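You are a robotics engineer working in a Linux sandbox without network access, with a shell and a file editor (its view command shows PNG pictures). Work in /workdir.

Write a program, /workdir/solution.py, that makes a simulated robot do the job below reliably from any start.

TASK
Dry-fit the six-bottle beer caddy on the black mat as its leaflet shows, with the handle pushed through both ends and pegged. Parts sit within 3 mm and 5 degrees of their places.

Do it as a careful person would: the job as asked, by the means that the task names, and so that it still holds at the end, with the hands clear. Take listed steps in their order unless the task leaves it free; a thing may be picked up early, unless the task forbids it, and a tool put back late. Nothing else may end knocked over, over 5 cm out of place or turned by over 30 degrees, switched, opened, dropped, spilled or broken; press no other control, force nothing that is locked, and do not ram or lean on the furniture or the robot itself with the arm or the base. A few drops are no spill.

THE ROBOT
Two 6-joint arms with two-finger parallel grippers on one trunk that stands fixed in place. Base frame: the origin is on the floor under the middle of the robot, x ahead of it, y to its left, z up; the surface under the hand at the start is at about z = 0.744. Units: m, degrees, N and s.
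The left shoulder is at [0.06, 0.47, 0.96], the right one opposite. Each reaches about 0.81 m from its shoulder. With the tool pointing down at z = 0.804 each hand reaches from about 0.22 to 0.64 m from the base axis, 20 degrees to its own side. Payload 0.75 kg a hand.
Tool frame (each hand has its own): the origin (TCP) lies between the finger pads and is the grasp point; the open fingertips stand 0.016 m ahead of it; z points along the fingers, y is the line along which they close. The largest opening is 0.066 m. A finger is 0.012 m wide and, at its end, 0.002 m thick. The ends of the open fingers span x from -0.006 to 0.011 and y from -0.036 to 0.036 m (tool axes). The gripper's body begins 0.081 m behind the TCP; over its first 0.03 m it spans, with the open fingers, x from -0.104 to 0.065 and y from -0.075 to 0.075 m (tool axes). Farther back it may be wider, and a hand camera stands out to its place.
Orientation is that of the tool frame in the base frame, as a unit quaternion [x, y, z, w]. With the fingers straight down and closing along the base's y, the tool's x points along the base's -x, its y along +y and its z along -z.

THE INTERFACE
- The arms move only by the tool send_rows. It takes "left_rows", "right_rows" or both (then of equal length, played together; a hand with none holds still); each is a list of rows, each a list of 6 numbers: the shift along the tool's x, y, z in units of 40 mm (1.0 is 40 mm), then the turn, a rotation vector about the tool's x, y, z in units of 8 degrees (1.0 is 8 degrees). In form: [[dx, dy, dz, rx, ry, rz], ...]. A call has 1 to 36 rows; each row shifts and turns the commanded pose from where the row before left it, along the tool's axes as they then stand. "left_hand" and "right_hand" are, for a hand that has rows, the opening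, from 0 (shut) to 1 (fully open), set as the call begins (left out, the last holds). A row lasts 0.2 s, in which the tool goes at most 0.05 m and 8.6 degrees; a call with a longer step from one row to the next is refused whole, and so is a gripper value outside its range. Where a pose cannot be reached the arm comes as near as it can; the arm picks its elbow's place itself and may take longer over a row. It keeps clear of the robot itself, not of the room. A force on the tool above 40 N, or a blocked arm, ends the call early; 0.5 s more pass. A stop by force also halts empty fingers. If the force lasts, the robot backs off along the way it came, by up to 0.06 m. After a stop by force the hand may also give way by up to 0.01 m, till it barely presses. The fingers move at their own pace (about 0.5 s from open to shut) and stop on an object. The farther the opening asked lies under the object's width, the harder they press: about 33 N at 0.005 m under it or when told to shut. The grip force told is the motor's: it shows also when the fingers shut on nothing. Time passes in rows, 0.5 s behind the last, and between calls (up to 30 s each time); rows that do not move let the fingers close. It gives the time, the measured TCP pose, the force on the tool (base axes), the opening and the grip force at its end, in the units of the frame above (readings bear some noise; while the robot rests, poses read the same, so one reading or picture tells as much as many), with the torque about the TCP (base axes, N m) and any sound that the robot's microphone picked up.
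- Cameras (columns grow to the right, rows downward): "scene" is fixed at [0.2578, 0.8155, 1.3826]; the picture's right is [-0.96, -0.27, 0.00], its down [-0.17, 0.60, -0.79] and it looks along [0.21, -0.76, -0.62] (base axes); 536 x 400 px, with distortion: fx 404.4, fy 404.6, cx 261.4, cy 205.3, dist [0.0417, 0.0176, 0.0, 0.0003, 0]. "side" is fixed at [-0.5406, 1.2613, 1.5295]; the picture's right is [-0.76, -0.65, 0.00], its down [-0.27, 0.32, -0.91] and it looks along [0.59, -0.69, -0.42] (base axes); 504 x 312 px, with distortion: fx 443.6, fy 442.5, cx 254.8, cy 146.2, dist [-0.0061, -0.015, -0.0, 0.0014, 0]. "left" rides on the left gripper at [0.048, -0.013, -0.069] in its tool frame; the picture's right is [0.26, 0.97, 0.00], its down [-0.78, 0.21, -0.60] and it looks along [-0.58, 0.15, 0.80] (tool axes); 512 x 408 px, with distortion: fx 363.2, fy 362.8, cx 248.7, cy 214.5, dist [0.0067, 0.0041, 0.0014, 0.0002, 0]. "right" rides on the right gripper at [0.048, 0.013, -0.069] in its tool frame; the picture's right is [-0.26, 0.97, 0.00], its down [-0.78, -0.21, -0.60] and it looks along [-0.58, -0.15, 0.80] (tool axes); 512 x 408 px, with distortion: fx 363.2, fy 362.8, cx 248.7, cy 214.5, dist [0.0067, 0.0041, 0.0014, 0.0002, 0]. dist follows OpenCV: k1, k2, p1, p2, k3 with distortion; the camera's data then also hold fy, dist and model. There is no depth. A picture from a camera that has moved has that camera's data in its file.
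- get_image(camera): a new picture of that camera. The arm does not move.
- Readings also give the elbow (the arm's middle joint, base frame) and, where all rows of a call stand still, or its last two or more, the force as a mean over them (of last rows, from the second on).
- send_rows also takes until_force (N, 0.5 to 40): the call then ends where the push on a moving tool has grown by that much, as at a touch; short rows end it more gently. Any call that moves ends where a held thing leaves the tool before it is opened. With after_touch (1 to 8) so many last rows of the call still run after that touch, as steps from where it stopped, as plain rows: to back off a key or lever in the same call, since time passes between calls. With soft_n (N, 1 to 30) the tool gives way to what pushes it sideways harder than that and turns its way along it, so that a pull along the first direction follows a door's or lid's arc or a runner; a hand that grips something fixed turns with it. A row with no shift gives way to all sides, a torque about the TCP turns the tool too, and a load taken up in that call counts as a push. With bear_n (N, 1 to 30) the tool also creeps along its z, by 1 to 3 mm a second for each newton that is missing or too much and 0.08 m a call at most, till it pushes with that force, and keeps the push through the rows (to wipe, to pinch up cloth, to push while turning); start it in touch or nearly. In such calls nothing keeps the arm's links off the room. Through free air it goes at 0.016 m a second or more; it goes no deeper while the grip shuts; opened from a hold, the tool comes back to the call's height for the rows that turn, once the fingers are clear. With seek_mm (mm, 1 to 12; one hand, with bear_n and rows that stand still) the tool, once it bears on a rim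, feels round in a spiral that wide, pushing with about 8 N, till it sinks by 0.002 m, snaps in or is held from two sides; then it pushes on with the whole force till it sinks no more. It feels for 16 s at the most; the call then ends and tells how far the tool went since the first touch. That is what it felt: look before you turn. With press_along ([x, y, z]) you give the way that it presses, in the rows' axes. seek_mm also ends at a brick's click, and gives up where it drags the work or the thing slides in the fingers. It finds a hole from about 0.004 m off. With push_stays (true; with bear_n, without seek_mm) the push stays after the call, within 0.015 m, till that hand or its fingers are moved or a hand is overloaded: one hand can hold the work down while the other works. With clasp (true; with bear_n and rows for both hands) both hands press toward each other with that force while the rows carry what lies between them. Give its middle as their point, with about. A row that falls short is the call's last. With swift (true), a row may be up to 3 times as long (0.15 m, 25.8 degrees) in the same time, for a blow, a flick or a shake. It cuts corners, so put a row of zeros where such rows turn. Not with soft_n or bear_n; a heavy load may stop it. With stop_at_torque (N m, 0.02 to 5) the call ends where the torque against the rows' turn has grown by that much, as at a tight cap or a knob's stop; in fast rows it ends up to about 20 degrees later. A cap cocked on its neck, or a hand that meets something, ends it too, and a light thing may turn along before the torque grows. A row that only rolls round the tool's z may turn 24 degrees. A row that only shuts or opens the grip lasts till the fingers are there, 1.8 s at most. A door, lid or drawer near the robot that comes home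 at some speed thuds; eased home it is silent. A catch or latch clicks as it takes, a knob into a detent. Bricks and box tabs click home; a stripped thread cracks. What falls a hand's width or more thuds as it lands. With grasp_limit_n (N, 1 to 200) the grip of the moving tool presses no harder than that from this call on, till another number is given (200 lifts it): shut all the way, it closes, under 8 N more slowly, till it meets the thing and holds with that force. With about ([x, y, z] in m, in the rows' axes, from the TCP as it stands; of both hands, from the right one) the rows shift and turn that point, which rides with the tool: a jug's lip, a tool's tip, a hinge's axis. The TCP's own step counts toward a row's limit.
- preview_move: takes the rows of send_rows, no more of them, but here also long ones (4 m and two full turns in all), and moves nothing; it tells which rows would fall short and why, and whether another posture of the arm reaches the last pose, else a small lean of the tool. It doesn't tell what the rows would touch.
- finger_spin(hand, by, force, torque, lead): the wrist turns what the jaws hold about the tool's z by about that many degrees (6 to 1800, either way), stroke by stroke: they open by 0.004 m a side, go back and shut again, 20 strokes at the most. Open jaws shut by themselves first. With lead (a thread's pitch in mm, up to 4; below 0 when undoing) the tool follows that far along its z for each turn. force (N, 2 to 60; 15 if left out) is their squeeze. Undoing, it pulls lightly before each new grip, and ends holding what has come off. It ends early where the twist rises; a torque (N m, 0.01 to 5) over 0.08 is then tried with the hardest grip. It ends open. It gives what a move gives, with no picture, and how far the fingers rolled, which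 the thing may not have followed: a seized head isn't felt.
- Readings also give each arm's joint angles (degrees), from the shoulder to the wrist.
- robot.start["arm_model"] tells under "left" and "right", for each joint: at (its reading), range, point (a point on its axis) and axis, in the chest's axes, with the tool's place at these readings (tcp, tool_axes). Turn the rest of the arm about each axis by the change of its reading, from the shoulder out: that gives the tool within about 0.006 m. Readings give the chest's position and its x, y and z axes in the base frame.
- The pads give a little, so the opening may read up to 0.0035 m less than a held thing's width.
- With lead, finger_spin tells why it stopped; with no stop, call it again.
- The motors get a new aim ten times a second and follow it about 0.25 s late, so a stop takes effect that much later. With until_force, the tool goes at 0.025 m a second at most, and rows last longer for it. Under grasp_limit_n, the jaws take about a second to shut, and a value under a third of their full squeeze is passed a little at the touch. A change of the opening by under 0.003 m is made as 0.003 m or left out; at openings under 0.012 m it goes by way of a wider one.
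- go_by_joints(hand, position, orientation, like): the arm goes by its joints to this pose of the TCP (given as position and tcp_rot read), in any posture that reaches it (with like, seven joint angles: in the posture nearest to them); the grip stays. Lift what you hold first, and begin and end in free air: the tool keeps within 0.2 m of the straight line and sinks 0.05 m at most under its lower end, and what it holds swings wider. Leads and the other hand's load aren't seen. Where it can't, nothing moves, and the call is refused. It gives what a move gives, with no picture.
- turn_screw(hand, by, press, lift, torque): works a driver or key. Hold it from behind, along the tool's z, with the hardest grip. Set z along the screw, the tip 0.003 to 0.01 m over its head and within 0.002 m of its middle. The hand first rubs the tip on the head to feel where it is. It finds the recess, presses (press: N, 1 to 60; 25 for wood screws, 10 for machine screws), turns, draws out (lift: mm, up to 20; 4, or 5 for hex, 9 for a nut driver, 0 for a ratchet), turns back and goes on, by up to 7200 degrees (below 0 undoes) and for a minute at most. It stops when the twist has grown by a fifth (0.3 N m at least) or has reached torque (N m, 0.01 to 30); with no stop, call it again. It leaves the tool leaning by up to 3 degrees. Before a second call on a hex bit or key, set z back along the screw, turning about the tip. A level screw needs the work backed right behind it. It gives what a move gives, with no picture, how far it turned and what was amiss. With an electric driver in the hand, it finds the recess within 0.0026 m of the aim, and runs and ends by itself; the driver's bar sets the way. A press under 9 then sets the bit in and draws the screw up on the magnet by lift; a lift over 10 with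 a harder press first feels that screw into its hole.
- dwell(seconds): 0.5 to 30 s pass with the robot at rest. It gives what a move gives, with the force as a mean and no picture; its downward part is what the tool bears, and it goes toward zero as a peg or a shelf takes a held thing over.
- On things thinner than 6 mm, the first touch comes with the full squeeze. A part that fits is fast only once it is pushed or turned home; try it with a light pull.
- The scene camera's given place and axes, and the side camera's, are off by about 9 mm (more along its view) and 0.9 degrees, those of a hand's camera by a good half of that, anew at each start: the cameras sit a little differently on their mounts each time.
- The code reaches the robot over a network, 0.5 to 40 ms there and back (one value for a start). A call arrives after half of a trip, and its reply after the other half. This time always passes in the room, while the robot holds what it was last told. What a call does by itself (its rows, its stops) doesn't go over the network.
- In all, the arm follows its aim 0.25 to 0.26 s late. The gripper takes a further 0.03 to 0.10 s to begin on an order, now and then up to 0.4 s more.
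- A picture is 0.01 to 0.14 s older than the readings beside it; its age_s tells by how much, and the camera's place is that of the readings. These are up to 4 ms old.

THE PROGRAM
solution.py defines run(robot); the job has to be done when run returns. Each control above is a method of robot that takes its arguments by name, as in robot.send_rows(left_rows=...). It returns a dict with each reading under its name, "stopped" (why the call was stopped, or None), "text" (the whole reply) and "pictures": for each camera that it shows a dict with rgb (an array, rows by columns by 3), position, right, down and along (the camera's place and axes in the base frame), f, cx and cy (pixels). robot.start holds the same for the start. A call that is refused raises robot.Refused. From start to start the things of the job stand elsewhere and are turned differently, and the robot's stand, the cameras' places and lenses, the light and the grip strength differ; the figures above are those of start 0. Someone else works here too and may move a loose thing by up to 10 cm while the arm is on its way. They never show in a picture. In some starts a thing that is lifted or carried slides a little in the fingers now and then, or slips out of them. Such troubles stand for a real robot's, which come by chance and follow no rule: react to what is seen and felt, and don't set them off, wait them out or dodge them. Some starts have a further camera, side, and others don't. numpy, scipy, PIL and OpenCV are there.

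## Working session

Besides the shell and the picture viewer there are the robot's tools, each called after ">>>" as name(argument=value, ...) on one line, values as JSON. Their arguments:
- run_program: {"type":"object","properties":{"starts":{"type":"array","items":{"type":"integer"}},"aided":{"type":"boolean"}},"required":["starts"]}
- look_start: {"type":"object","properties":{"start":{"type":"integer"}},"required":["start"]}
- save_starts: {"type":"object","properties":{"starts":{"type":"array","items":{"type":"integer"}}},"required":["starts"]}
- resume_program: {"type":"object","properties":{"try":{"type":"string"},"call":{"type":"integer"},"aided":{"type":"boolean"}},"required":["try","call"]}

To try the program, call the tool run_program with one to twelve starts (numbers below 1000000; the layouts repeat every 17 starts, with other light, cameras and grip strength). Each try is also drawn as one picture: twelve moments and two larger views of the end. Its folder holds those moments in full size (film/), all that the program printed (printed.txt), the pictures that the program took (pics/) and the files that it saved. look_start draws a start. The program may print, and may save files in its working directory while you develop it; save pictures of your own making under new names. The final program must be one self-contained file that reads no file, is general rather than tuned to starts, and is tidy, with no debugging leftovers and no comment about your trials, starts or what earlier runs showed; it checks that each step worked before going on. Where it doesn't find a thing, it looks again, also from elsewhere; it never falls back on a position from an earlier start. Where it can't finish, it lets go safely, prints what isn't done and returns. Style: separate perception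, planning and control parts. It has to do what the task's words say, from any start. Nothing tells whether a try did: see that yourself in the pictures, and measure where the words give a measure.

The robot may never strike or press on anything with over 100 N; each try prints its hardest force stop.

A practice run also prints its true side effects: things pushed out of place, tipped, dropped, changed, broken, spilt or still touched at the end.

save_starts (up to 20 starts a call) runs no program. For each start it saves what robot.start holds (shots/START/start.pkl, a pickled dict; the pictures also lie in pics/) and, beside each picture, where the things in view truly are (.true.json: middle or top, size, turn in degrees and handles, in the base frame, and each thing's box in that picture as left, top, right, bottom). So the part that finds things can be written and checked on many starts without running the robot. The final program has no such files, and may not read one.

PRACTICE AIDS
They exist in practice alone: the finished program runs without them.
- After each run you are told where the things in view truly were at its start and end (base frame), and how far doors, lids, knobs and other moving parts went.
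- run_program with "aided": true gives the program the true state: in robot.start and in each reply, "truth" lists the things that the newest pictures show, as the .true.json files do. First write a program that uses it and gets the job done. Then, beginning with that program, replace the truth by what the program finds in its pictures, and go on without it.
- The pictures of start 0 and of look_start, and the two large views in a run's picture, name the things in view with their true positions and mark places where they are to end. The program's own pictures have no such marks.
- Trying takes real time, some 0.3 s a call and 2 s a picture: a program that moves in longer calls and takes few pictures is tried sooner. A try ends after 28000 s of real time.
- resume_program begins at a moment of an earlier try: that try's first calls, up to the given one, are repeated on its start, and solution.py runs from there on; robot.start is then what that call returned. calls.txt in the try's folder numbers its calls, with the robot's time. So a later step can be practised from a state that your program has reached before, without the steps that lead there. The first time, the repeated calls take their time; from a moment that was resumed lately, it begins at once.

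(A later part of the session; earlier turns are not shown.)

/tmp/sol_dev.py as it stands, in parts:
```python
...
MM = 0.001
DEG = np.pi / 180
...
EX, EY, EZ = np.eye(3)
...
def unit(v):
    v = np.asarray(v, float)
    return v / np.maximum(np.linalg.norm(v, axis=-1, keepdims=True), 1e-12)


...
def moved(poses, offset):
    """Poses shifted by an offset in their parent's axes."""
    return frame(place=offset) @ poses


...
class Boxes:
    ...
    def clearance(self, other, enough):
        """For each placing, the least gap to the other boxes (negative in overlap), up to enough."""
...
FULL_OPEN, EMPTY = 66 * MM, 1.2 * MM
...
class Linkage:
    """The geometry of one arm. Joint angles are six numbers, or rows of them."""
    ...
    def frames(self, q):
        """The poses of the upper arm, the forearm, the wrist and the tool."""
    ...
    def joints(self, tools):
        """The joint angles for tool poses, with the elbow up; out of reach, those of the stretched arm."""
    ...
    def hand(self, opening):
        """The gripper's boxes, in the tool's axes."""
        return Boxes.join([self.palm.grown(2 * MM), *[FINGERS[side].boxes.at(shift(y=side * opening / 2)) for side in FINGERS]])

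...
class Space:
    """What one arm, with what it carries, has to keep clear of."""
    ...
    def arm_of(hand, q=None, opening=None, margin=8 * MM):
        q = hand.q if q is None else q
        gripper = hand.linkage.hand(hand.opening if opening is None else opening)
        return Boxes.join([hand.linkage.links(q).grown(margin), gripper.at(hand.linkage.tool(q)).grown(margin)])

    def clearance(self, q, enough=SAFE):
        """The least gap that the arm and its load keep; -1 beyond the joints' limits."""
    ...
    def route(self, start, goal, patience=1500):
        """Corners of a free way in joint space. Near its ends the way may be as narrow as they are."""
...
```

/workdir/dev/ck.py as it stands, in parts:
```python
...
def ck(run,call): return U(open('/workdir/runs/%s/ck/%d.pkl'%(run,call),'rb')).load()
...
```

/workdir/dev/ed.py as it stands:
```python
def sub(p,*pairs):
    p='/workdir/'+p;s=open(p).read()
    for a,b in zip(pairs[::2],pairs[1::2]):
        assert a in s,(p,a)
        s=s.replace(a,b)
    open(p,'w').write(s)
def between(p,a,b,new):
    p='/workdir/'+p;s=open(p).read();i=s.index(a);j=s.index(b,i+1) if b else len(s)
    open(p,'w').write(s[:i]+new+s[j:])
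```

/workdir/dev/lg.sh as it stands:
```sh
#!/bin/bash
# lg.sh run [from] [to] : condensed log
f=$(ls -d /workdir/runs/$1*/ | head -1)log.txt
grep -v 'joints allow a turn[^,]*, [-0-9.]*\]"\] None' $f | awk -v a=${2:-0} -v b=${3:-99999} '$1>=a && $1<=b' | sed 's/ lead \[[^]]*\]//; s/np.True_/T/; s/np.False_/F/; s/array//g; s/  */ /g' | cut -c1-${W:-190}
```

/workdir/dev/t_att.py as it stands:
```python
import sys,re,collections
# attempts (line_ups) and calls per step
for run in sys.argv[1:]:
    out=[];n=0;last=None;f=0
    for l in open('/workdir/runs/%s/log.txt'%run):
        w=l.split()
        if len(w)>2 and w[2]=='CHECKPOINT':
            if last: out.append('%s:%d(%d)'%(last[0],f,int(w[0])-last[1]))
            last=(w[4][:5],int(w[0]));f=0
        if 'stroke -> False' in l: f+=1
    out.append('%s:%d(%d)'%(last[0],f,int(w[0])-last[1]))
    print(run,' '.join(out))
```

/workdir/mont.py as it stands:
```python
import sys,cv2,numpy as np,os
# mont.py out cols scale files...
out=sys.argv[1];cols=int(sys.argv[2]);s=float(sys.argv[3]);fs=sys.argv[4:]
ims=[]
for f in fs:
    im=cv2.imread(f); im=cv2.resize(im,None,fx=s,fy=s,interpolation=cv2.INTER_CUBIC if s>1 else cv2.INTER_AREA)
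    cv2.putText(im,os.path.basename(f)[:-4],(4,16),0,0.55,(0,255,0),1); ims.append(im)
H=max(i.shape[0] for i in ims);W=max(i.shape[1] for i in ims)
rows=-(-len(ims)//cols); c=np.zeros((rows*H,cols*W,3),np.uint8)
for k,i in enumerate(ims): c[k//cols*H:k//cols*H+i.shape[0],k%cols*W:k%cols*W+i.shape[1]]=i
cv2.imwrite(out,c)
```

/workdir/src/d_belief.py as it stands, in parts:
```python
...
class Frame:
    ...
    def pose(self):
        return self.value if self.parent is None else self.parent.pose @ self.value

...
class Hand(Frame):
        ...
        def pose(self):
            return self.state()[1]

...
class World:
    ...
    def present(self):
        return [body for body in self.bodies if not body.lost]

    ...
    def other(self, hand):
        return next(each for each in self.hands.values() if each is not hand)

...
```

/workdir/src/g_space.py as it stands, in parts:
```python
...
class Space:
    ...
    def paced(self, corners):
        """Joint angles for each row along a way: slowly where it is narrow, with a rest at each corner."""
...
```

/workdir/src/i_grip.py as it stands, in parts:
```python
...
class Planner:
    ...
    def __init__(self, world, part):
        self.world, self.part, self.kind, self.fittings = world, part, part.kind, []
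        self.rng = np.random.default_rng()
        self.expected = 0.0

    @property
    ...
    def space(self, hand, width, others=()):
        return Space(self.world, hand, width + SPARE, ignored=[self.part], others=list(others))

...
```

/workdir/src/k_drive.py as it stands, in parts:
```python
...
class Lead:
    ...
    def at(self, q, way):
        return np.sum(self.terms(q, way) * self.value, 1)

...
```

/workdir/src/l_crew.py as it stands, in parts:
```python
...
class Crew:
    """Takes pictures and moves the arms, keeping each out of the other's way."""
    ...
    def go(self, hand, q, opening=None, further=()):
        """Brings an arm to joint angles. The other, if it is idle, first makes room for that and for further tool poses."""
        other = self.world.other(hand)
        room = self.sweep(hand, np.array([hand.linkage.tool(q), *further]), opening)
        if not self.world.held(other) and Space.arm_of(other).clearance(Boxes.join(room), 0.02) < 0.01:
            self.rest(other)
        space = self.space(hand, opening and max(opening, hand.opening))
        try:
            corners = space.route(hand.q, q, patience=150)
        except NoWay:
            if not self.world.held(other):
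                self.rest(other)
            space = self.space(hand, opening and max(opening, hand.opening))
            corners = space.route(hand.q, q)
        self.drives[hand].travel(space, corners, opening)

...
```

```bash
cd /workdir && python3 dev/t_att.py 052_start179 052_start181 052_start182 052_start183 052_start184 052_start185; W=200 dev/lg.sh 052_start181 225 262 | cut -c1-220 | head -90
```

```text
052_start179 surve:0(11) set_f:0(104) end:0(38) end:9(135) long:0(42) short:0(37) short:1(53) pale:0(43) pale:0(78) red:0(33) red:0(41) pale:0(37) pale:0(47) top:0(32) top:0(45) handl:0(89) peg:0(37) peg:0(31) centr:0(6)
052_start181 surve:0(16) set_f:0(50) end:0(37) end:2(61) long:0(52) short:0(44)
052_start182 surve:0(12) set_f:0(36) end:0(23) end:0(44) long:0(38) short:0(44) short:0(43) pale:0(30) pale:0(37) red:0(43) red:0(25) pale:1(40) pale:0(38) top:0(33) top:0(29) handl:0(96) peg:0(44) peg:0(33) centr:0(4)
052_start183 surve:0(22) set_f:0(52) end:1(41) end:4(97) long:0(28) short:0(35) short:0(43) pale:0(33) pale:0(27) red:0(30) red:0(28) pale:0(42) pale:0(34) top:0(33) top:0(42) handl:0(110) peg:0(70) peg:0(33) centr:0(6)
052_start184 surve:0(27) set_f:0(16) end:0(27) end:0(34) long:0(48) short:0(44) short:1(74) pale:0(63) pale:0(25) red:0(41) red:0(34) pale:0(46) pale:0(19) top:0(37) top:0(35) handl:1(129) peg:0(36) peg:0(25) centr:0(31)
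052_start185 surve:0(12) set_f:0(33) end:1(34) end:0(45) long:0(31) short:0(31) short:0(40) pale:0(29) pale:0(30) red:0(36) red:0(26) pale:0(33) pale:0(32) top:0(33) top:0(42) handl:1(131) peg:0(37) peg:0(29) centr:0(6)
 227 306 travel -> 3 corners q[ 69. 63. 47. -144. 24. -74.] left err [ 0. -0.9 1.1] 0.3 F [-11. 22. 5.] w 65.9
 228 307 look -> left floor0 120/0.57 end_panel0 1028/0.48 long_divider0 265/0.52 short_divider0 570/0.66 short_divider1 388/0.64
 228 307 inspect -> trust [3. 3.]
 228 308 plan -> [('right', 0.1)]
 228 308 take short_divider1 right c[-57. 0. 61.] tilt 52 head -0 q[ 24. 21. 144. -148. 38. -11.] cost 0.1
 230 310 travel -> 4 corners q[ 20. -22. 108. 0. 80. 20.] left err [-1.3 0.2 1. ] 0.2 F [ 8. -4. 5.] w 65.9
 230 313 approach TROUBLE no free way was found
 230 313 take TROUBLE no free way was found
 230 313 inspect short_divider1 trust [0. 0.]
 230 314 best -> right promise 0.52
 230 317 best -> left promise 1.80
 231 319 travel -> 3 corners q[ 63. 58. 58. 137. 23. -18.] left err [-1.4 0.9 1.9] 0.3 F [-9. 19. 5.] w 65.9
 232 320 look -> left floor0 98/0.72 end_panel0 792/0.52 short_divider0 549/0.66 short_divider1 511/0.63 top_rail0 274/0.43
 232 320 inspect -> trust [3. 3.]
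 232 320 plan -> [('right', 0.1)]
 232 320 take short_divider0 right c[-57. 0. 61.] tilt 52 head -0 q[ 36. 23. 137. -130. 38. -19.] cost 0.1
 233 321 travel -> 3 corners q[ 20. -22. 108. 0. 80. 20.] left err [ 1.6 -0.8 0.2] 0.4 F [ 9. -4. 6.] w 65.9
 233 324 approach TROUBLE no free way was found
 233 324 take TROUBLE no free way was found
 233 324 inspect short_divider0 trust [0. 0.]
 233 324 best -> right promise 0.59
 233 327 best -> left promise 1.48
 235 330 travel -> 3 corners q[65. 54. 55. -3. 24. 16.] left err [-1.2 0.5 0.6] 0.2 F [-8. 20. 3.] w 65.9
 236 331 look -> left floor0 464/0.54 end_panel0 1212/0.58 short_divider0 598/0.63 short_divider1 433/0.56 top_rail0 544/0.75
 236 331 inspect -> trust [3. 3.]
 236 331 plan -> [('right', 0.1)]
 236 331 take short_divider1 right c[-57. 0. 61.] tilt 52 head -0 q[ 24. 21. 144. -148. 39. -11.] cost 0.1
 237 332 travel -> 3 corners q[ 20. -22. 108. 0. 80. 20.] left err [1.2 1.2 0.8] 0.3 F [10. -4. 5.] w 65.9
 237 335 approach TROUBLE no free way was found
 237 335 take TROUBLE no free way was found
 237 335 inspect short_divider1 trust [0. 0.]
 237 335 best -> right promise 0.55
 237 338 best -> left promise 2.34
 238 340 travel -> 3 corners q[ 68. 48. 63. -20. 24. -1.] left err [0.1 0.5 0.7] 0.2 F [-7. 18. 3.] w 65.9
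 239 342 regain -> ('long_divider0', False)
 239 342 look -> left floor0 160/0.49 end_panel0 939/0.61 long_divider0 126/-0.07! short_divider0 492/0.55 short_divider1 410/0.60 top_rail0 170/0.56 top_rail1 67/0.60 handle0 67/0.93
 239 342 inspect -> trust [3. 3.]
 239 342 plan -> [('right', 0.1)]
 239 342 take short_divider0 right c[-57. 0. 61.] tilt 52 head -0 q[ 36. 23. 137. -130. 38. -19.] cost 0.1
 240 343 travel -> 3 corners q[ 20. -22. 108. 0. 80. 20.] left err [0.2 0.4 2.1] 0.6 F [10. -4. 4.] w 65.9
 240 346 approach TROUBLE no free way was found
 240 346 take TROUBLE no free way was found
 240 346 inspect short_divider0 trust [0. 0.]
 240 347 best -> right promise 0.54
 240 350 best -> left promise 1.38
 241 353 travel -> 3 corners q[ 74. 61. 45. -87. 36. -56.] left err [1.7 1.2 1.1] 0.2 F [-6. 22. 5.] w 65.9
 242 353 look -> left end_panel0 406/0.52 long_divider0 122/0.25 short_divider0 616/0.66 short_divider1 520/0.63 top_rail0 302/0.46 top_rail1 315/0.64
 242 353 inspect -> trust [3. 3.]
 242 353 plan -> [('right', 0.1)]
 242 353 take short_divider1 right c[-57. 0. 61.] tilt 52 head -0 q[ 24. 21. 144. -148. 39. -11.] cost 0.1
 243 355 travel -> 3 corners q[ 20. -22. 108. 0. 80. 20.] left err [-0.3 0.5 -0.1] 0.5 F [ 9. -3. 6.] w 65.9
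 243 357 approach TROUBLE no free way was found
 243 357 take TROUBLE no free way was found
 243 357 inspect short_divider1 trust [0. 0.]
 243 358 best -> right promise 0.52
 243 362 best -> left promise 1.55
 246 366 travel -> 3 corners q[ 69. 52. 71. -162. 31. -113.] left err [ 2. 0.9 -0.5] 0.4 F [-7. 17. 6.] w 65.9
 247 367 look -> left end_panel0 1326/0.55 long_divider0 439/0.50 short_divider0 618/0.65 short_divider1 560/0.61
 247 367 inspect -> trust [3. 3.]
 247 367 plan -> [('right', 0.1)]
 247 367 take short_divider0 right c[-57. 0. 61.] tilt 52 head -0 q[ 36. 23. 137. -130. 38. -19.] cost 0.1
 249 370 travel -> 3 corners q[ 20. -22. 108. 0. 80. 20.] left err [-0.8 -0.7 1.5] 0.2 F [ 8. -4. 7.] w 65.9
 249 372 approach TROUBLE no free way was found
 249 372 take TROUBLE no free way was found
 249 372 inspect short_divider0 trust [0. 0.]
 249 372 best -> right promise 0.53
 249 375 best -> left promise 1.48
 250 377 travel -> 3 corners q[ 68. 57. 44. -20. 42. 33.] left err [-0.6 0.4 2.2] 0.2 F [-8. 24. 2.] w 65.9
 251 378 look -> left floor0 672/0.60 end_panel0 1497/0.62 long_divider0 203/0.38 short_divider0 614/0.62 short_divider1 264/0.37 top_rail0 422/0.72
 251 378 inspect -> trust [3. 3.]
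 251 379 plan -> [('right', 0.1)]
 251 379 take short_divider1 right c[-57. 0. 61.] tilt 52 head -0 q[ 24. 21. 144. -148. 39. -11.] cost 0.1
 252 380 travel -> 3 corners q[ 20. -22. 108. 0. 80. 20.] left err [0.3 1.8 0.3] 0.3 F [10. -4. 5.] w 65.9
 252 383 approach TROUBLE no free way was found
 252 383 take TROUBLE no free way was found
 252 383 inspect short_divider1 trust [0. 0.]
 252 383 best -> right promise 0.52
 252 386 best -> left promise 5.92
 253 388 look -> left red_slat0 152/0.60 red_slat1 232/0.61 pale_slat0 263/0.65 pale_slat1 288/0.67 pale_slat2 308/0.67 pale_slat3 343/0.65
 253 388 inspect -> trust [0. 0.]
 253 388 inspect short_divider1 trust [0. 0.]
 253 388 best -> right promise 0.53
 253 391 best -> left promise 1.61
 255 393 travel -> 3 corners q[ 72. 63. 43. -43. 25. 56.] left err [-2.4 -1.6 0.3] 0.4 F [-5. 21. 6.] w 65.9
 256 394 look -> left floor0 145/0.77 end_panel0 659/0.59 short_divider0 612/0.64 short_divider1 479/0.59
 256 394 inspect -> trust [3. 3.]
 256 394 plan -> [('right', 0.1)]
 256 394 take short_divider0 right c[-57. 0. 61.] tilt 52 head -0 q[ 36. 23. 137. -130. 38. -19.] cost 0.1
 257 395 travel -> 3 corners q[ 20. -22. 108. 0. 80. 20.] left err [-1.6 0.3 1. ] 0.5 F [ 9. -5. 5.] w 65.9
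 257 399 approach TROUBLE no free way was found
```

```bash
cd /workdir && cat src/g_space.py; cat src/bb_robot.py | sed -n 1,100p
```

```text
# ---------------------------------------------------------------- planning: free space and ways through it

class Trouble(Exception):
    """A step did not work out."""


class NoWay(Trouble):
    """No plan was found, and nothing has moved."""


class Space:
    """What one arm, with what it carries, has to keep clear of."""

    SWEEP = np.array([0.65, 0.65, 0.5, 0.22, 0.3, 0.16])  # about how far each joint moves the hand, m per radian
    SAFE = 25 * MM

    def __init__(self, world, hand, opening=None, load=None, ignored=(), others=None):
        """load: (part, its pose in the tool's axes); others: boxes in the place of the other arm."""
        self.linkage = hand.linkage
        self.gripper = hand.linkage.hand(hand.opening if opening is None else opening)
        self.load = load and load[0].shape.boxes.at(load[1])
        self.sweep = self.SWEEP + (norm(self.load.poses[:, :3, 3]) + norm(self.load.halves)).max() * 0.6 if load else self.SWEEP
        ignored = [*ignored, load and load[0]]
        things = [body.boxes.grown(world.slack(body)) for body in world.present() if body not in ignored]
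        bench = Boxes.join([TABLE, SURROUNDINGS.grown(5 * MM), *[STRAYS] * world.searching]).at(world.bench.pose)
        self.obstacles = Boxes.join([TRUNK, bench, *things, *([self.arm_of(world.other(hand))] if others is None else others)])

    @staticmethod
    def arm_of(hand, q=None, opening=None, margin=8 * MM):
        q = hand.q if q is None else q
        gripper = hand.linkage.hand(hand.opening if opening is None else opening)
        return Boxes.join([hand.linkage.links(q).grown(margin), gripper.at(hand.linkage.tool(q)).grown(margin)])

    def clearance(self, q, enough=SAFE):
        """The least gap that the arm and its load keep; -1 beyond the joints' limits."""
        upper, fore, wrist, tool = self.linkage.frames(q)
        upper, fore, wrist = (boxes.at(pose) for boxes, pose in zip(Linkage.LINKS, (upper, fore, wrist)))
        carried = Boxes.join([self.gripper, self.load] if self.load else [self.gripper]).at(tool)
        out = np.minimum(Boxes.join([fore, wrist, carried]).clearance(self.obstacles, enough), carried.clearance(upper, enough))
        if self.load:
            out = np.minimum(out, self.load.at(tool).clearance(fore, enough))
        return np.where(self.linkage.leeway(q) < 0, -1, out)

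    def reach(self, tools, enough=SAFE):
        """For rows of tool poses that follow each other: the joint angles, and the least clearance of each row."""
        q = self.linkage.joints(tools)
        good = np.all(self.linkage.leeway(q) > 0, -1) & np.all(np.abs(np.diff(q, axis=-2)) < 40 * DEG, (-1, -2))
        clear = np.full(good.shape, -1.0)
        if good.any():
            clear[good] = self.clearance(q[good], enough).min(-1)
        return q, clear

    def length(self, a, b):
        return norm((b - a) * self.sweep)

    def route(self, start, goal, patience=1500):
        """Corners of a free way in joint space. Near its ends the way may be as narrow as they are."""
        start = np.clip(start, *(self.linkage.LIMITS + [1e-4, -1e-4]).T)
        ends = np.array([start, goal])
        floors = np.minimum(self.clearance(ends), self.SAFE)
        if floors[1] < 0:
            raise NoWay("the goal is not free")
        floors = floors - 0.3 * np.abs(floors) - 0.2 * MM
        rng = np.random.default_rng(0)

        def free_part(a, b):
            """The last free point on the line from a to b."""
            line = np.linspace(a, b, int(self.length(a, b) / 0.012) + 2)[1:]
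            needed = np.minimum((floors + 0.12 * self.length(line[:, None], ends)).min(1), self.SAFE)
            for first in range(0, len(line), 24):
                blocked = np.flatnonzero(self.clearance(line[first:first + 24]) < needed[first:first + 24])
                if len(blocked):
                    return line[first + blocked[0] - 3] if first + blocked[0] >= 3 else a
            return b

        def joined(a, b):
            return np.array_equal(free_part(a, b), b)

        def escape(end):
            """A point up from an end, or back along its fingers."""
            tool = self.linkage.tool(end)
            away = unit(rng.uniform(0, 1) * EZ - rng.uniform(0, 1) * tool[:3, 2] + rng.normal(0, 0.25, 3))
            return self.linkage.joints(moved(tool, away * rng.uniform(0.03, 0.2)))

        if joined(start, goal):
            return [start, goal]
        trees = [[(end, None)] for end in ends]

        def grow(tree, aim):
            near = int(np.argmin(self.length(np.array([node for node, _ in tree]), aim)))
            new = free_part(tree[near][0], aim)
            if not np.array_equal(new, tree[near][0]):
                tree.append((new, near))
            return np.array_equal(new, aim)

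        def branch(tree):
            nodes, k = [], len(tree) - 1
            while k is not None:
                nodes.append(tree[k][0])
                k = tree[k][1]
            return nodes

        for turn in range(patience):
            side = turn % 2
            if turn < 8 or rng.random() < 0.4:
                aim = escape(trees[side][rng.integers(len(trees[side]))][0])
            else:
                aim = start + (goal - start) * rng.random() + rng.normal(0, min(0.25 + turn / 150, 1), 6) * [0.6, 0.6, 0.6, 1, 1, 1]
            size = len(trees[side])
            grow(trees[side], np.clip(aim, *self.linkage.ROOMY.T))
            if len(trees[side]) > size and grow(trees[1 - side], trees[side][-1][0]):
                return self.shortened(branch(trees[0])[::-1] + branch(trees[1])[1:], joined, rng)
        raise NoWay("no free way was found")

    def shortened(self, corners, joined, rng):
        for turn in range(16):
            k = 0
            while turn % 5 == 0 and k < len(corners) - 2:
                if joined(corners[k], corners[k + 2]):
                    del corners[k + 1]
                else:
                    k += 1
            if len(corners) > 2:
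                k = rng.integers(1, len(corners) - 1)
                cut = corners[k] + (corners[k + rng.choice([-1, 1])] - corners[k]) * rng.uniform(0.2, 0.7)
                if joined(corners[k - 1], cut) and joined(cut, corners[k + 1]):
                    corners[k] = cut
        return corners

    def paced(self, corners):
        """Joint angles for each row along a way: slowly where it is narrow, with a rest at each corner."""
        rows = []
        for a, b in zip(corners, corners[1:]):
            line = np.linspace(a, b, int(self.length(a, b) / 0.01) + 3)
            tools = self.linkage.tool(line)
            pace = np.clip(self.clearance(line, 0.05)[1:] * 0.9, 0.012, 0.044)
            turned = norm(rotvec(inv(tools[:-1]) @ tools[1:]))
            time_at = np.r_[0, np.cumsum(np.maximum(norm(np.diff(tools[:, :3, 3], axis=0)) / pace, turned / (8 * DEG)) + 1e-6)]
            shares = np.interp(np.linspace(0, time_at[-1], int(time_at[-1]) + 2)[1:], time_at, np.linspace(0, 1, len(line)))
            rows += [a + (b - a) * share for share in (*shares, 1)]
        return np.array(rows)


# ---------------------------------------------------------------- the robot

FULL_OPEN, EMPTY = 66 * MM, 1.2 * MM
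FULL_SQUEEZE = 200
PAD = np.array([3.5, 0, 11]) * MM  # the middle of the patch with which the fingers hold, in the tool's axes
FINGER_ROOTS = {side: Boxes.spanning((-30, 28, *sorted([side * 4, side * 27]), -72, -36)) for side in (1, -1)}


def finger_shape(side):
    """One finger, with the inner edge of its tip at y = 0."""
    def flanks(z):
        return -1.3 - 0.38 * (16 - z), 8.55 + 0.185 * (16 - z)

    def faces(x, z):
        return side * 0.1085 * (16 - z), side * (1.15 + 0.438 * (16 - z) + 0.18 * (x - 3.2))

    def section(x0, x1, z):
        return [(x, faces(x, z)[k], z) for x, k in ((x0, 0), (x1, 0), (x1, 1), (x0, 1))]

    apex, root = -1.6, -36
    (a0, b0), (a1, b1), (a2, b2) = flanks(16), flanks(apex), flanks(root)
    levels = [16, 11, 5, -3, -17, root]
    slices = [(*flanks(z0), *sorted([faces(0, z1)[0], faces(flanks(z0)[1], z0)[1]]), z0, z1)
              for z1, z0 in zip(levels, levels[1:])]
    shape = Shape([Taper(section(a0, b0, 16), section(a1, b1, apex)),
                   Taper(section(a1, 2, apex), section(a2, a2 + 2 - a1, root)),
                   Taper(section(2, b1, apex), section(b2 + 2 - b1, b2, root))],
                  boxes=Boxes.join([Boxes.spanning(*slices), FINGER_ROOTS[side]]))
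    z = shape.edges[:, :2, 2]
    outer = (np.ptp(z, axis=1) > MM) | (z[:, 0] > 0.01)
    shape.edges, shape.soft = shape.edges[outer], shape.soft[outer]
    return shape


FINGERS = {side: finger_shape(side) for side in (1, -1)}


class Linkage:
    """The geometry of one arm. Joint angles are six numbers, or rows of them."""

    UPPER, FOREARM, HAND = np.array([0.0595, 0, 0.3]), 0.3, 0.1997
    LIMITS = np.array([[-110, 110], [-95, 68], [22, 165], [-168, 168], [14, 121], [-168, 168]]) * DEG
    ROOMY = LIMITS + np.array([[5, -5], [5, -4], [10, -5], [5, -5], [4, -5], [5, -5]]) * DEG  # the range for detours
    LINKS = [Boxes.spanning((-30, 30, -50, 50, -30, 310), (0, 85, -55, 55, 270, 330)),
             Boxes.spanning((-30, 30, -50, 50, -25, 90), (-30, 30, -32, 32, 90, 200), (-30, 30, -42, 42, 200, 320)),
             Boxes.spanning((-30, 55, -36, 36, -20, 45))]

    def __init__(self, name):
        side = 1 if name == "left" else -1
        self.shoulder = np.array([0.06, 0.47 * side, 0.96])
        self.signs = np.array([-side, 1, 1, -side, 1, -side], float)
        self.palm = Boxes.spanning((-30, 30, -75, 75, -102, -72), (-27, 27, -36, 36, -160, -102),
                                   (25, 66, *sorted([-side * 1, -side * 25]), -95, -67),
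                                   (-105, -57, -23, 23, -137, -81), (-60, -25, -20, 20, -150, -100))

    def frames(self, q):
        """The poses of the upper arm, the forearm, the wrist and the tool."""
        q = np.moveaxis(q * self.signs, -1, 0)
        upper = rz(q[0]) @ ry(q[1])
        elbow = self.shoulder + upper @ self.UPPER
        fore = upper @ ry(q[2])
        middle = elbow + fore[..., 2] * self.FOREARM
        wrist = fore @ rz(q[3]) @ ry(q[4])
        return (frame(upper, self.shoulder), frame(fore, elbow), frame(wrist, middle),
                frame(wrist @ rz(q[5]), middle + wrist[..., 2] * self.HAND))

    def tool(self, q):
        return self.frames(q)[3]

    def screws(self, q):
        """What a turn of each joint does to the tool: columns of shift and turn about the base's origin."""
        upper, fore, wrist, _ = self.frames(q)
        axes = np.array([EZ, upper[:3, 1], fore[:3, 1], fore[:3, 2], wrist[:3, 1], wrist[:3, 2]]) * self.signs[:, None]
        points = np.array([link[:3, 3] for link in (upper, upper, fore, wrist, wrist, wrist)])
        return np.vstack([np.cross(points, axes).T, axes.T])

    def loads(self, q):
        """The torques that the arm's weight puts on its joints."""
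        upper, fore, wrist, tool = self.frames(q)
        masses = [(2, 0.79, apply(upper, [0.02, 0, 0.2])), (3, 0.73, apply(fore, [0, 0, 0.185])),
                  (5, 0.12, apply(wrist, [0, 0, 0.045])), (6, 0.84, apply(tool, [-0.012, 0, -0.105]))]
        screws = self.screws(q)
        return sum(-9.81 * mass * (np.arange(6) < borne) * (np.r_[EZ, np.cross(point, EZ)] @ screws)
                   for borne, mass, point in masses)

    def joints(self, tools):
        """The joint angles for tool poses, with the elbow up; out of reach, those of the stretched arm."""
        wrist = tools[..., :3, 3] - tools[..., :3, 2] * self.HAND - self.shoulder
        upper, kink = norm(self.UPPER), np.arctan2(self.UPPER[0], self.UPPER[2])
        bend = np.arccos(np.clip((norm(wrist) ** 2 - upper ** 2 - self.FOREARM ** 2) / (2 * upper * self.FOREARM), -1, 1))
        swing = np.arctan2(wrist[..., 1], wrist[..., 0])
        lean = (np.arctan2(norm(wrist[..., :2]), wrist[..., 2])
                - np.arctan2(self.FOREARM * np.sin(bend), upper + self.FOREARM * np.cos(bend)))
        rest = np.swapaxes(rz(swing) @ ry(lean + bend), -1, -2) @ tools[..., :3, :3]
        return np.stack([swing, lean - kink, bend + kink, np.arctan2(rest[..., 1, 2], rest[..., 0, 2]),
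                         np.arccos(np.clip(rest[..., 2, 2], -1, 1)),
                         np.arctan2(rest[..., 2, 1], -rest[..., 2, 0])], -1) * self.signs
```

```bash
cd /workdir && W=200 dev/lg.sh 052_start181 195 226 | cut -c1-200 | head -70; cat dev/ck.py; ls runs/052_start181/ck
```

```text
 195 250 look -> left floor0 858/0.59 end_panel0 825/0.56 end_panel1 1140/0.38 long_divider0 1045/0.46 short_divider0 175/0.58 short_divider1 151/0.59 top_rail0 401/0.74 | inhand [-0.5 0. 0.9 -0.7 -0.
 195 250 settle [ 1.1 -0.8 -0.1 0.4 -0.3 0.2]
 198 251 settle -> [-0.5 -0.1 0.2 0.5 0.1 0.3]
 199 253 look -> left floor0 860/0.60 end_panel0 825/0.56 end_panel1 1141/0.36 long_divider0 1073/0.46 short_divider0 175/0.52 short_divider1 151/0.58 top_rail0 390/0.74 | inhand [-0.5 -0. 1. -0.8 -0.
 199 253 settle [-0.3 0.2 -0.1 0.4 0.2 0.2]
 199 253 settle -> [-0.3 0.2 -0.1 0.4 0.2 0.2]
 199 253 line_up -> doubt 0.63
 199 253 stroke 
 200 255 glide -> right err [ 0.5 -0.8 0.8] 0.3 F [-7. -5. 2.] w 4.9
 201 256 look -> left floor0 637/0.50 end_panel0 809/0.58 end_panel1 1224/0.36 long_divider0 784/0.50 short_divider0 154/0.58 short_divider1 139/0.64 top_rail0 392/0.73 | inhand [-0.5 -0.1 1.2 -0.7 -0
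 201 256 remainder -> 0.8 of 5.0 astray 1.1 off [ 1. 0.5 0.8 0.1 -0.3 -1. ]
 201 256 stroke -> True
 202 257 grip -> right F [0. 1. 1.] w 13.0
 203 258 glide -> right err [-0.9 2. 0.8] 0.2 F [-19. -14. 1.] w 13.0
 204 258 grip -> right F [-5. -5. -1.] w 27.8
 205 259 look -> left floor0 660/0.59 end_panel0 809/0.59 end_panel1 1235/0.34 long_divider0 780/0.46 short_divider0 155/0.59 short_divider1 139/0.66 top_rail0 392/0.74
 206 260 grip -> right F [-6. -4. -0.] w 13.0
 207 260 glide -> right err [-0.3 0.5 0.8] 0.3 F [1. 1. 3.] w 13.0
 208 261 grip -> right F [-18. -14. 0.] w 27.8
 209 261 look -> left floor0 684/0.53 end_panel0 810/0.58 end_panel1 1215/0.34 long_divider0 681/0.52 short_divider0 155/0.52 short_divider1 151/0.58 top_rail0 380/0.75
 210 262 grip -> right F [-19. -14. 1.] w 13.0
 211 262 glide -> right err [-2.3 -1.2 -6.4] 0.7 F [22. 17. -4.] w 13.0
 212 262 grip -> right F [ 0. -1. -6.] w 27.8
 213 263 look -> left floor0 684/0.52 end_panel0 810/0.58 end_panel1 1238/0.34 long_divider0 686/0.51 short_divider0 155/0.53 short_divider1 151/0.58 top_rail0 392/0.74
 214 263 grip -> right F [22. 17. -3.] w 34.0
 215 264 glide -> right err [ 1.3 -1.1 -5.4] 0.3 F [ 6. 3. -6.] w 34.0
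 216 265 look -> left floor0 684/0.58 end_panel0 869/0.56 end_panel1 1238/0.43 long_divider0 973/0.52 short_divider0 155/0.57 short_divider1 151/0.59 top_rail0 392/0.73
 216 265 fit -> (([0.8, 0.2, 0.2, 0.3, 0.1, 0.1]), 'floor', ([ 0.5, -0.9, 0. , 0.1, 0. , -3.4]))
 216 265 adopt -> ('long_divider0', T, ([0.8, 0.2, 0.2, 0.3, 0.1, 0.1]))
 216 265 CHECKPOINT 5 short divider 216
 216 265 plan -> [('right', 0.1)]
 216 265 take short_divider0 right c[-57. 0. 61.] tilt 52 head -0 q[ 36. 23. 137. -130. 38. -19.] cost 0.1
 217 266 travel -> 2 corners q[ 20. -22. 108. 0. 80. 20.] left err [-4. 0.6 4.8] 0.7 F [10. -4. 5.] w 65.9
 217 268 approach TROUBLE no free way was found
 217 268 take TROUBLE no free way was found
 217 268 inspect short_divider0 trust [0. 0.]
 217 269 best -> right promise 0.54
 217 272 best -> left promise 1.41
 218 274 travel -> 3 corners q[ 72. 61. 39. -66. 46. -71.] left err [-1.9 -0.7 1.3] 0.2 F [-7. 23. 4.] w 65.9
 219 275 look -> left floor0 365/0.45 end_panel0 1021/0.51 long_divider0 148/0.40 short_divider0 604/0.63 short_divider1 522/0.66 top_rail0 490/0.55 top_rail1 394/0.68
 219 275 inspect -> trust [3. 3.]
 219 275 plan -> [('right', 0.1)]
 219 275 take short_divider1 right c[-57. 0. 61.] tilt 52 head -0 q[ 24. 21. 144. -148. 38. -11.] cost 0.1
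 220 277 travel -> 3 corners q[ 20. -22. 108. 0. 80. 20.] left err [-0.5 1.5 2.4] 0.7 F [ 8. -4. 6.] w 65.9
 220 279 approach TROUBLE no free way was found
 220 279 take TROUBLE no free way was found
 220 279 inspect short_divider1 trust [0. 0.]
 220 280 best -> right promise 0.54
 220 282 best -> left promise 5.92
 221 284 look -> left red_slat0 153/0.64 red_slat1 194/0.64 pale_slat0 239/0.62 pale_slat1 250/0.63 pale_slat2 285/0.65 pale_slat3 332/0.64
 221 284 inspect -> trust [0. 0.]
 221 284 inspect short_divider1 trust [0. 0.]
 221 284 best -> right promise 0.50
 221 287 best TROUBLE there is no place to look from
 221 287 inspect TROUBLE the short divider cannot be looked at
 221 287 inspect short_divider1 trust [0. 0.]
 221 288 best -> right promise 0.51
 221 290 best -> left promise 1.81
 222 293 travel -> 3 corners q[ 74. 57. 57. -137. 31. -18.] left err [ 1.1 0.1 -2.3] 0.5 F [-8. 20. 5.] w 65.9
 223 295 look -> left short_divider0 82/0.69 short_divider1 337/0.54
 223 295 inspect -> trust [3. 3.]
 223 295 plan -> [('right', 0.1)]
 223 295 take short_divider0 right c[-57. 0. 61.] tilt 52 head -0 q[ 36. 23. 137. -130. 38. -19.] cost 0.1
 224 297 travel -> 3 corners q[ 20. -22. 108. 0. 80. 20.] left err [-1. 0.2 0.2] 0.5 F [ 8. -3. 4.] w 65.9
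 224 299 approach TROUBLE no free way was found
 224 299 take TROUBLE no free way was found
 224 299 inspect short_divider0 trust [0. 0.]
 224 300 best -> right promise 0.57
 224 303 best -> left promise 1.48
exec(open('/workdir/dev/lib.py').read())
class U(pickle.Unpickler):
    def persistent_load(s,k):
        if isinstance(k,dict): return Picture(dict(k,rgb=cv2.imdecode(np.frombuffer(k['rgb'],np.uint8),1)))
        return None if k=='rec' else eval(k,globals())
    def find_class(s,m,n):
        if n.split('.')[0] in globals() and not m.startswith(('numpy','scipy')): return eval(n,globals())
        return super().find_class(m,n)
def ck(run,call): return U(open('/workdir/runs/%s/ck/%d.pkl'%(run,call),'rb')).load()
def st(run,call): return U(open('/workdir/runs/%s/st/%04d.pkl'%(run,call),'rb')).load()
def sp(v): return (np.asarray(v)/spread(1,1)).round(1)
0.pkl
103.pkl
16.pkl
164.pkl
216.pkl
66.pkl
```

```bash
cd /workdir && cat > /tmp/t.py <<'E'
exec(open('/workdir/dev/ck.py').read())
J=ck('052_start181',216)[0];W=J.world;h=W.hands['right']
print((h.q/DEG).round(1),h.opening,h.pose.round(3))
S=J.crew.space(h)
print('clear',S.clearance(h.q)/MM, J.crew.space(h,FULL_OPEN).clearance(h.q)/MM)
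up,fore,wr,tool=h.linkage.frames(h.q)
for b in W.present():
    c=[x.clearance(b.boxes,0.03)/MM for x in (S.gripper.at(tool),Linkage.LINKS[1].at(fore),Linkage.LINKS[2].at(wr))]
    if min(c)<29: print(b.kind and b.kind.name,np.round(c,1))
print('other',S.gripper.at(tool).clearance(Space.arm_of(W.other(h)),0.05)/MM)
for nme,d in (('up',EZ),('back',-tool[:3,2]),('x-',-EX),('upback',unit(EZ-tool[:3,2]))):
    print(nme,[round(float(S.clearance(h.linkage.joints(moved(tool,d*s*MM))))/MM,1) for s in (5,10,20,30,50,80,120,160)])
S2=J.crew.space(h,others=[])
for op in (None,FULL_OPEN):
  for nme,S3 in (('noother',J.crew.space(h,op,others=[])),):
    t=time.time()
    try: r=S3.route(h.q,Crew.RESTS);print(op,'ok',len(r),time.time()-t)
    except NoWay as e: print(op,e,time.time()-t)
E
python3 /tmp/t.py; python3 mont.py v/a.png 2 1.2 runs/052_start181/ov/0216_left.jpg runs/052_start181/ov/0219_left.jpg
```

```text
[ 36.6  55.1  40.7  -4.2  79.4 -49.8] 0.034 [[-0.052 -0.992  0.111  0.547]
 [-0.999  0.052 -0.008 -0.126]
 [ 0.002 -0.111 -0.994  0.854]
 [ 0.     0.     0.     1.   ]]
clear 12.942034935806726 16.74674402118395
end panel [16.7 30.  26.5]
end panel [21. 30. 30.]
long divider [12.9 30.  30. ]
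other 50.0
up [16.8, 16.8, 16.8, 16.9, 17.0, -1000.0, -1000.0, -1000.0]
back [16.8, 16.8, 16.9, 16.9, 17.1, 17.2, -1000.0, -1000.0]
x- [12.9, 13.0, 13.5, 14.6, 17.5, -0.1, -34.3, -52.8]
upback [16.8, 16.8, 16.8, 16.9, 17.1, 17.2, -1000.0, -1000.0]
None ok 4 0.6090145111083984
0.066 no free way was found 2.0842177867889404
```

View /workdir/v/a.png

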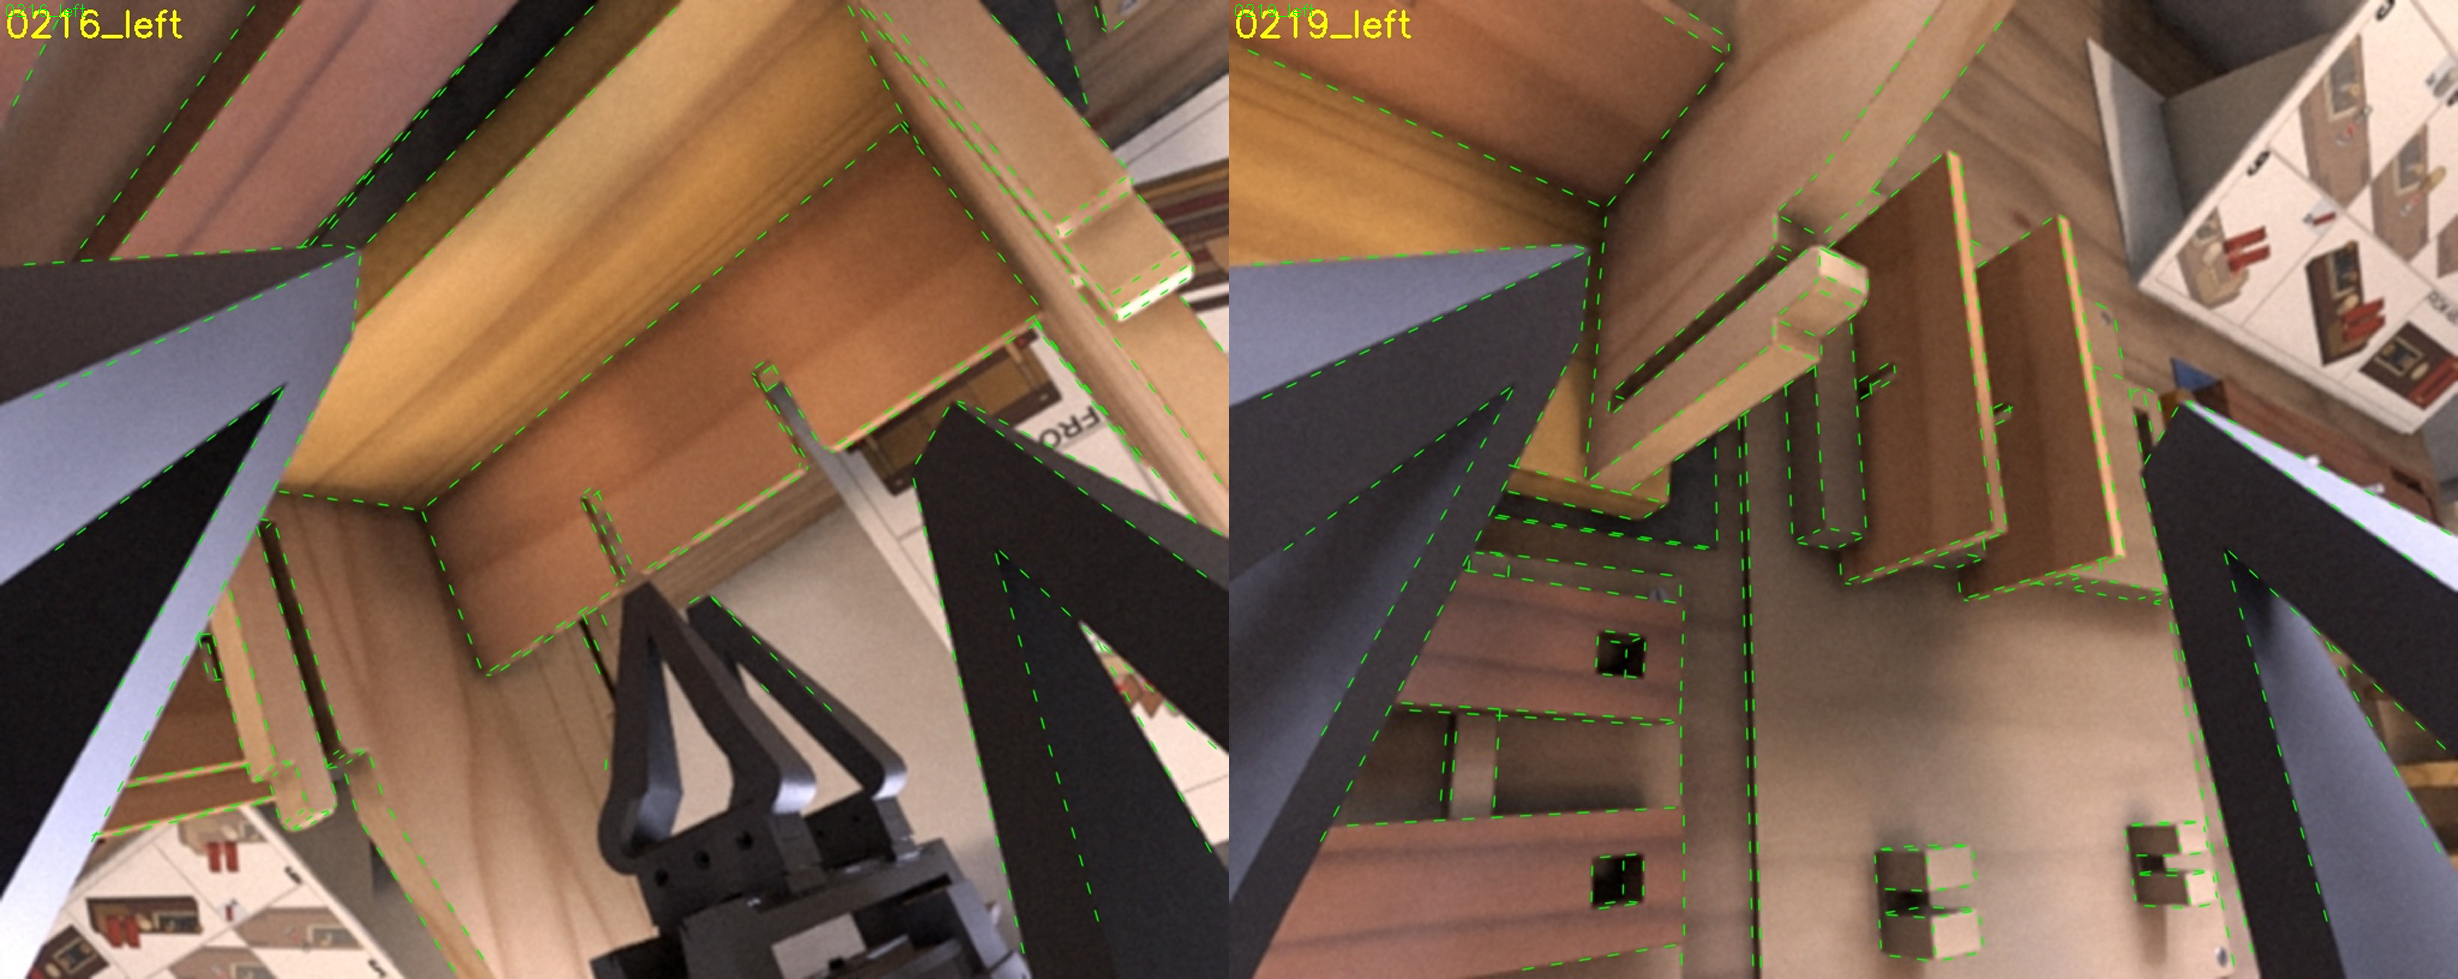

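```bash
cd /workdir && cat > /tmp/e.py <<'E'
exec(open('/workdir/dev/ed.py').read())
sub('src/g_space.py','''    def route(self, start, goal, patience=1500):
        """Corners of a free way in joint space. Near its ends the way may be as narrow as they are."""
        start = np.clip(start, *(self.linkage.LIMITS + [1e-4, -1e-4]).T)
        ends = np.array([start, goal])
        floors = np.minimum(self.clearance(ends), self.SAFE)
''','''    def route(self, start, goal):
        """Corners of a free way in joint space: one that keeps a safe distance if there is one, or else a narrower one."""
        for share in (1, 0.6):
            with suppress(NoWay):
                return self.explore(start, goal, share * self.SAFE, 800)
        return self.explore(start, goal, 0.35 * self.SAFE, 2000)

    def explore(self, start, goal, room, patience):
        """Grows a tree from each end until they meet. Near its ends the way may be as narrow as they are."""
        start = np.clip(start, *(self.linkage.LIMITS + [1e-4, -1e-4]).T)
        ends = np.array([start, goal])
        floors = np.minimum(self.clearance(ends), room)
''','''        rng = np.random.default_rng(0)

        def free_part''','''        rng = np.random.default_rng()

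        def free_part''','ends)).min(1), self.SAFE)','ends)).min(1), room)')
sub('src/l_crew.py','space.route(hand.q, q, patience=150)','space.explore(hand.q, q, space.SAFE, 150)')
E
python3 /tmp/e.py; grep -n "\.route(" src/*.py; cat dev/lib.py | head -20; cat > /tmp/t.py <<'E'
exec(open('/workdir/dev/ck.py').read())
J=ck('052_start181',216)[0];W=J.world;h=W.hands['right']
for k in range(6):
  for goal in (Crew.RESTS,np.array([36,23,137,-130,38,-19])*DEG):
    S3=J.crew.space(h,FULL_OPEN,others=[])
    t=time.time()
    try: r=S3.route(h.q,goal);print('ok',len(r),round(time.time()-t,1),S3.clearance(S3.paced(r)).min()/MM)
    except NoWay as e: print(e,time.time()-t)
E
python3 /tmp/t.py
```

```text
src/l_crew.py:34:            self.drives[hand].travel(space, space.route(hand.q, self.RESTS))
src/l_crew.py:49:            corners = space.route(hand.q, q)
import time,sys,json,glob,pickle,os
for f in sorted(glob.glob('/workdir/src/*.py')): exec(compile(open(f).read(),f,'exec'))
np.set_printoptions(precision=3,suppress=True,linewidth=170)
def loaddata(f):
    f=f[:-4] if f.endswith('.png') else f
    d=json.load(open(f+'.json'));d['rgb']=cv2.imread(f+'.png')[...,::-1].copy();return d
def draw(pic,st,wt=None,s=1):
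    im=cv2.resize(pic.rgb[...,::-1].astype(np.uint8),None,fx=s,fy=s,interpolation=cv2.INTER_CUBIC)
    for i in range(len(st.pixel)):
        t=st.normal[i,::-1]*[1,-1]*st.length[i]*0.3;c=(0,255,0) if wt is None or wt[i]>0.3 else (255,0,255)
        a,b=[tuple(np.round((((st.pixel[i]+k*t)+0.5)*s-0.5)*16).astype(int)) for k in(1,-1)]
        cv2.line(im,a,b,c,1,cv2.LINE_AA,4)
    return im
def wire(im,pic,cam,boxes,col=(0,255,255),s=1):
    C=np.array(np.meshgrid([-1,1],[-1,1],[-1,1],indexing='ij')).reshape(3,-1).T
    for T,h in zip(boxes.poses,boxes.halves):
        P=apply(T,C*h)
        for i in range(8):
            for b in (1,2,4):
                if i&b: continue
ok 3 1.2 16.808117103757247
ok 3 1.3 6.8969742680368356
ok 3 1.2 17.779131121125065
ok 4 1.4 6.896974268036848
ok 3 1.2 17.821515641902856
ok 4 1.3 6.896974268036848
ok 3 1.1 18.156122822333312
ok 4 1.1 6.896974268036848
ok 3 1.1 17.357210629462294
ok 4 1.2 6.896974268036848
ok 3 1.1 17.60040009723454
ok 5 1.3 6.896974268036848
```

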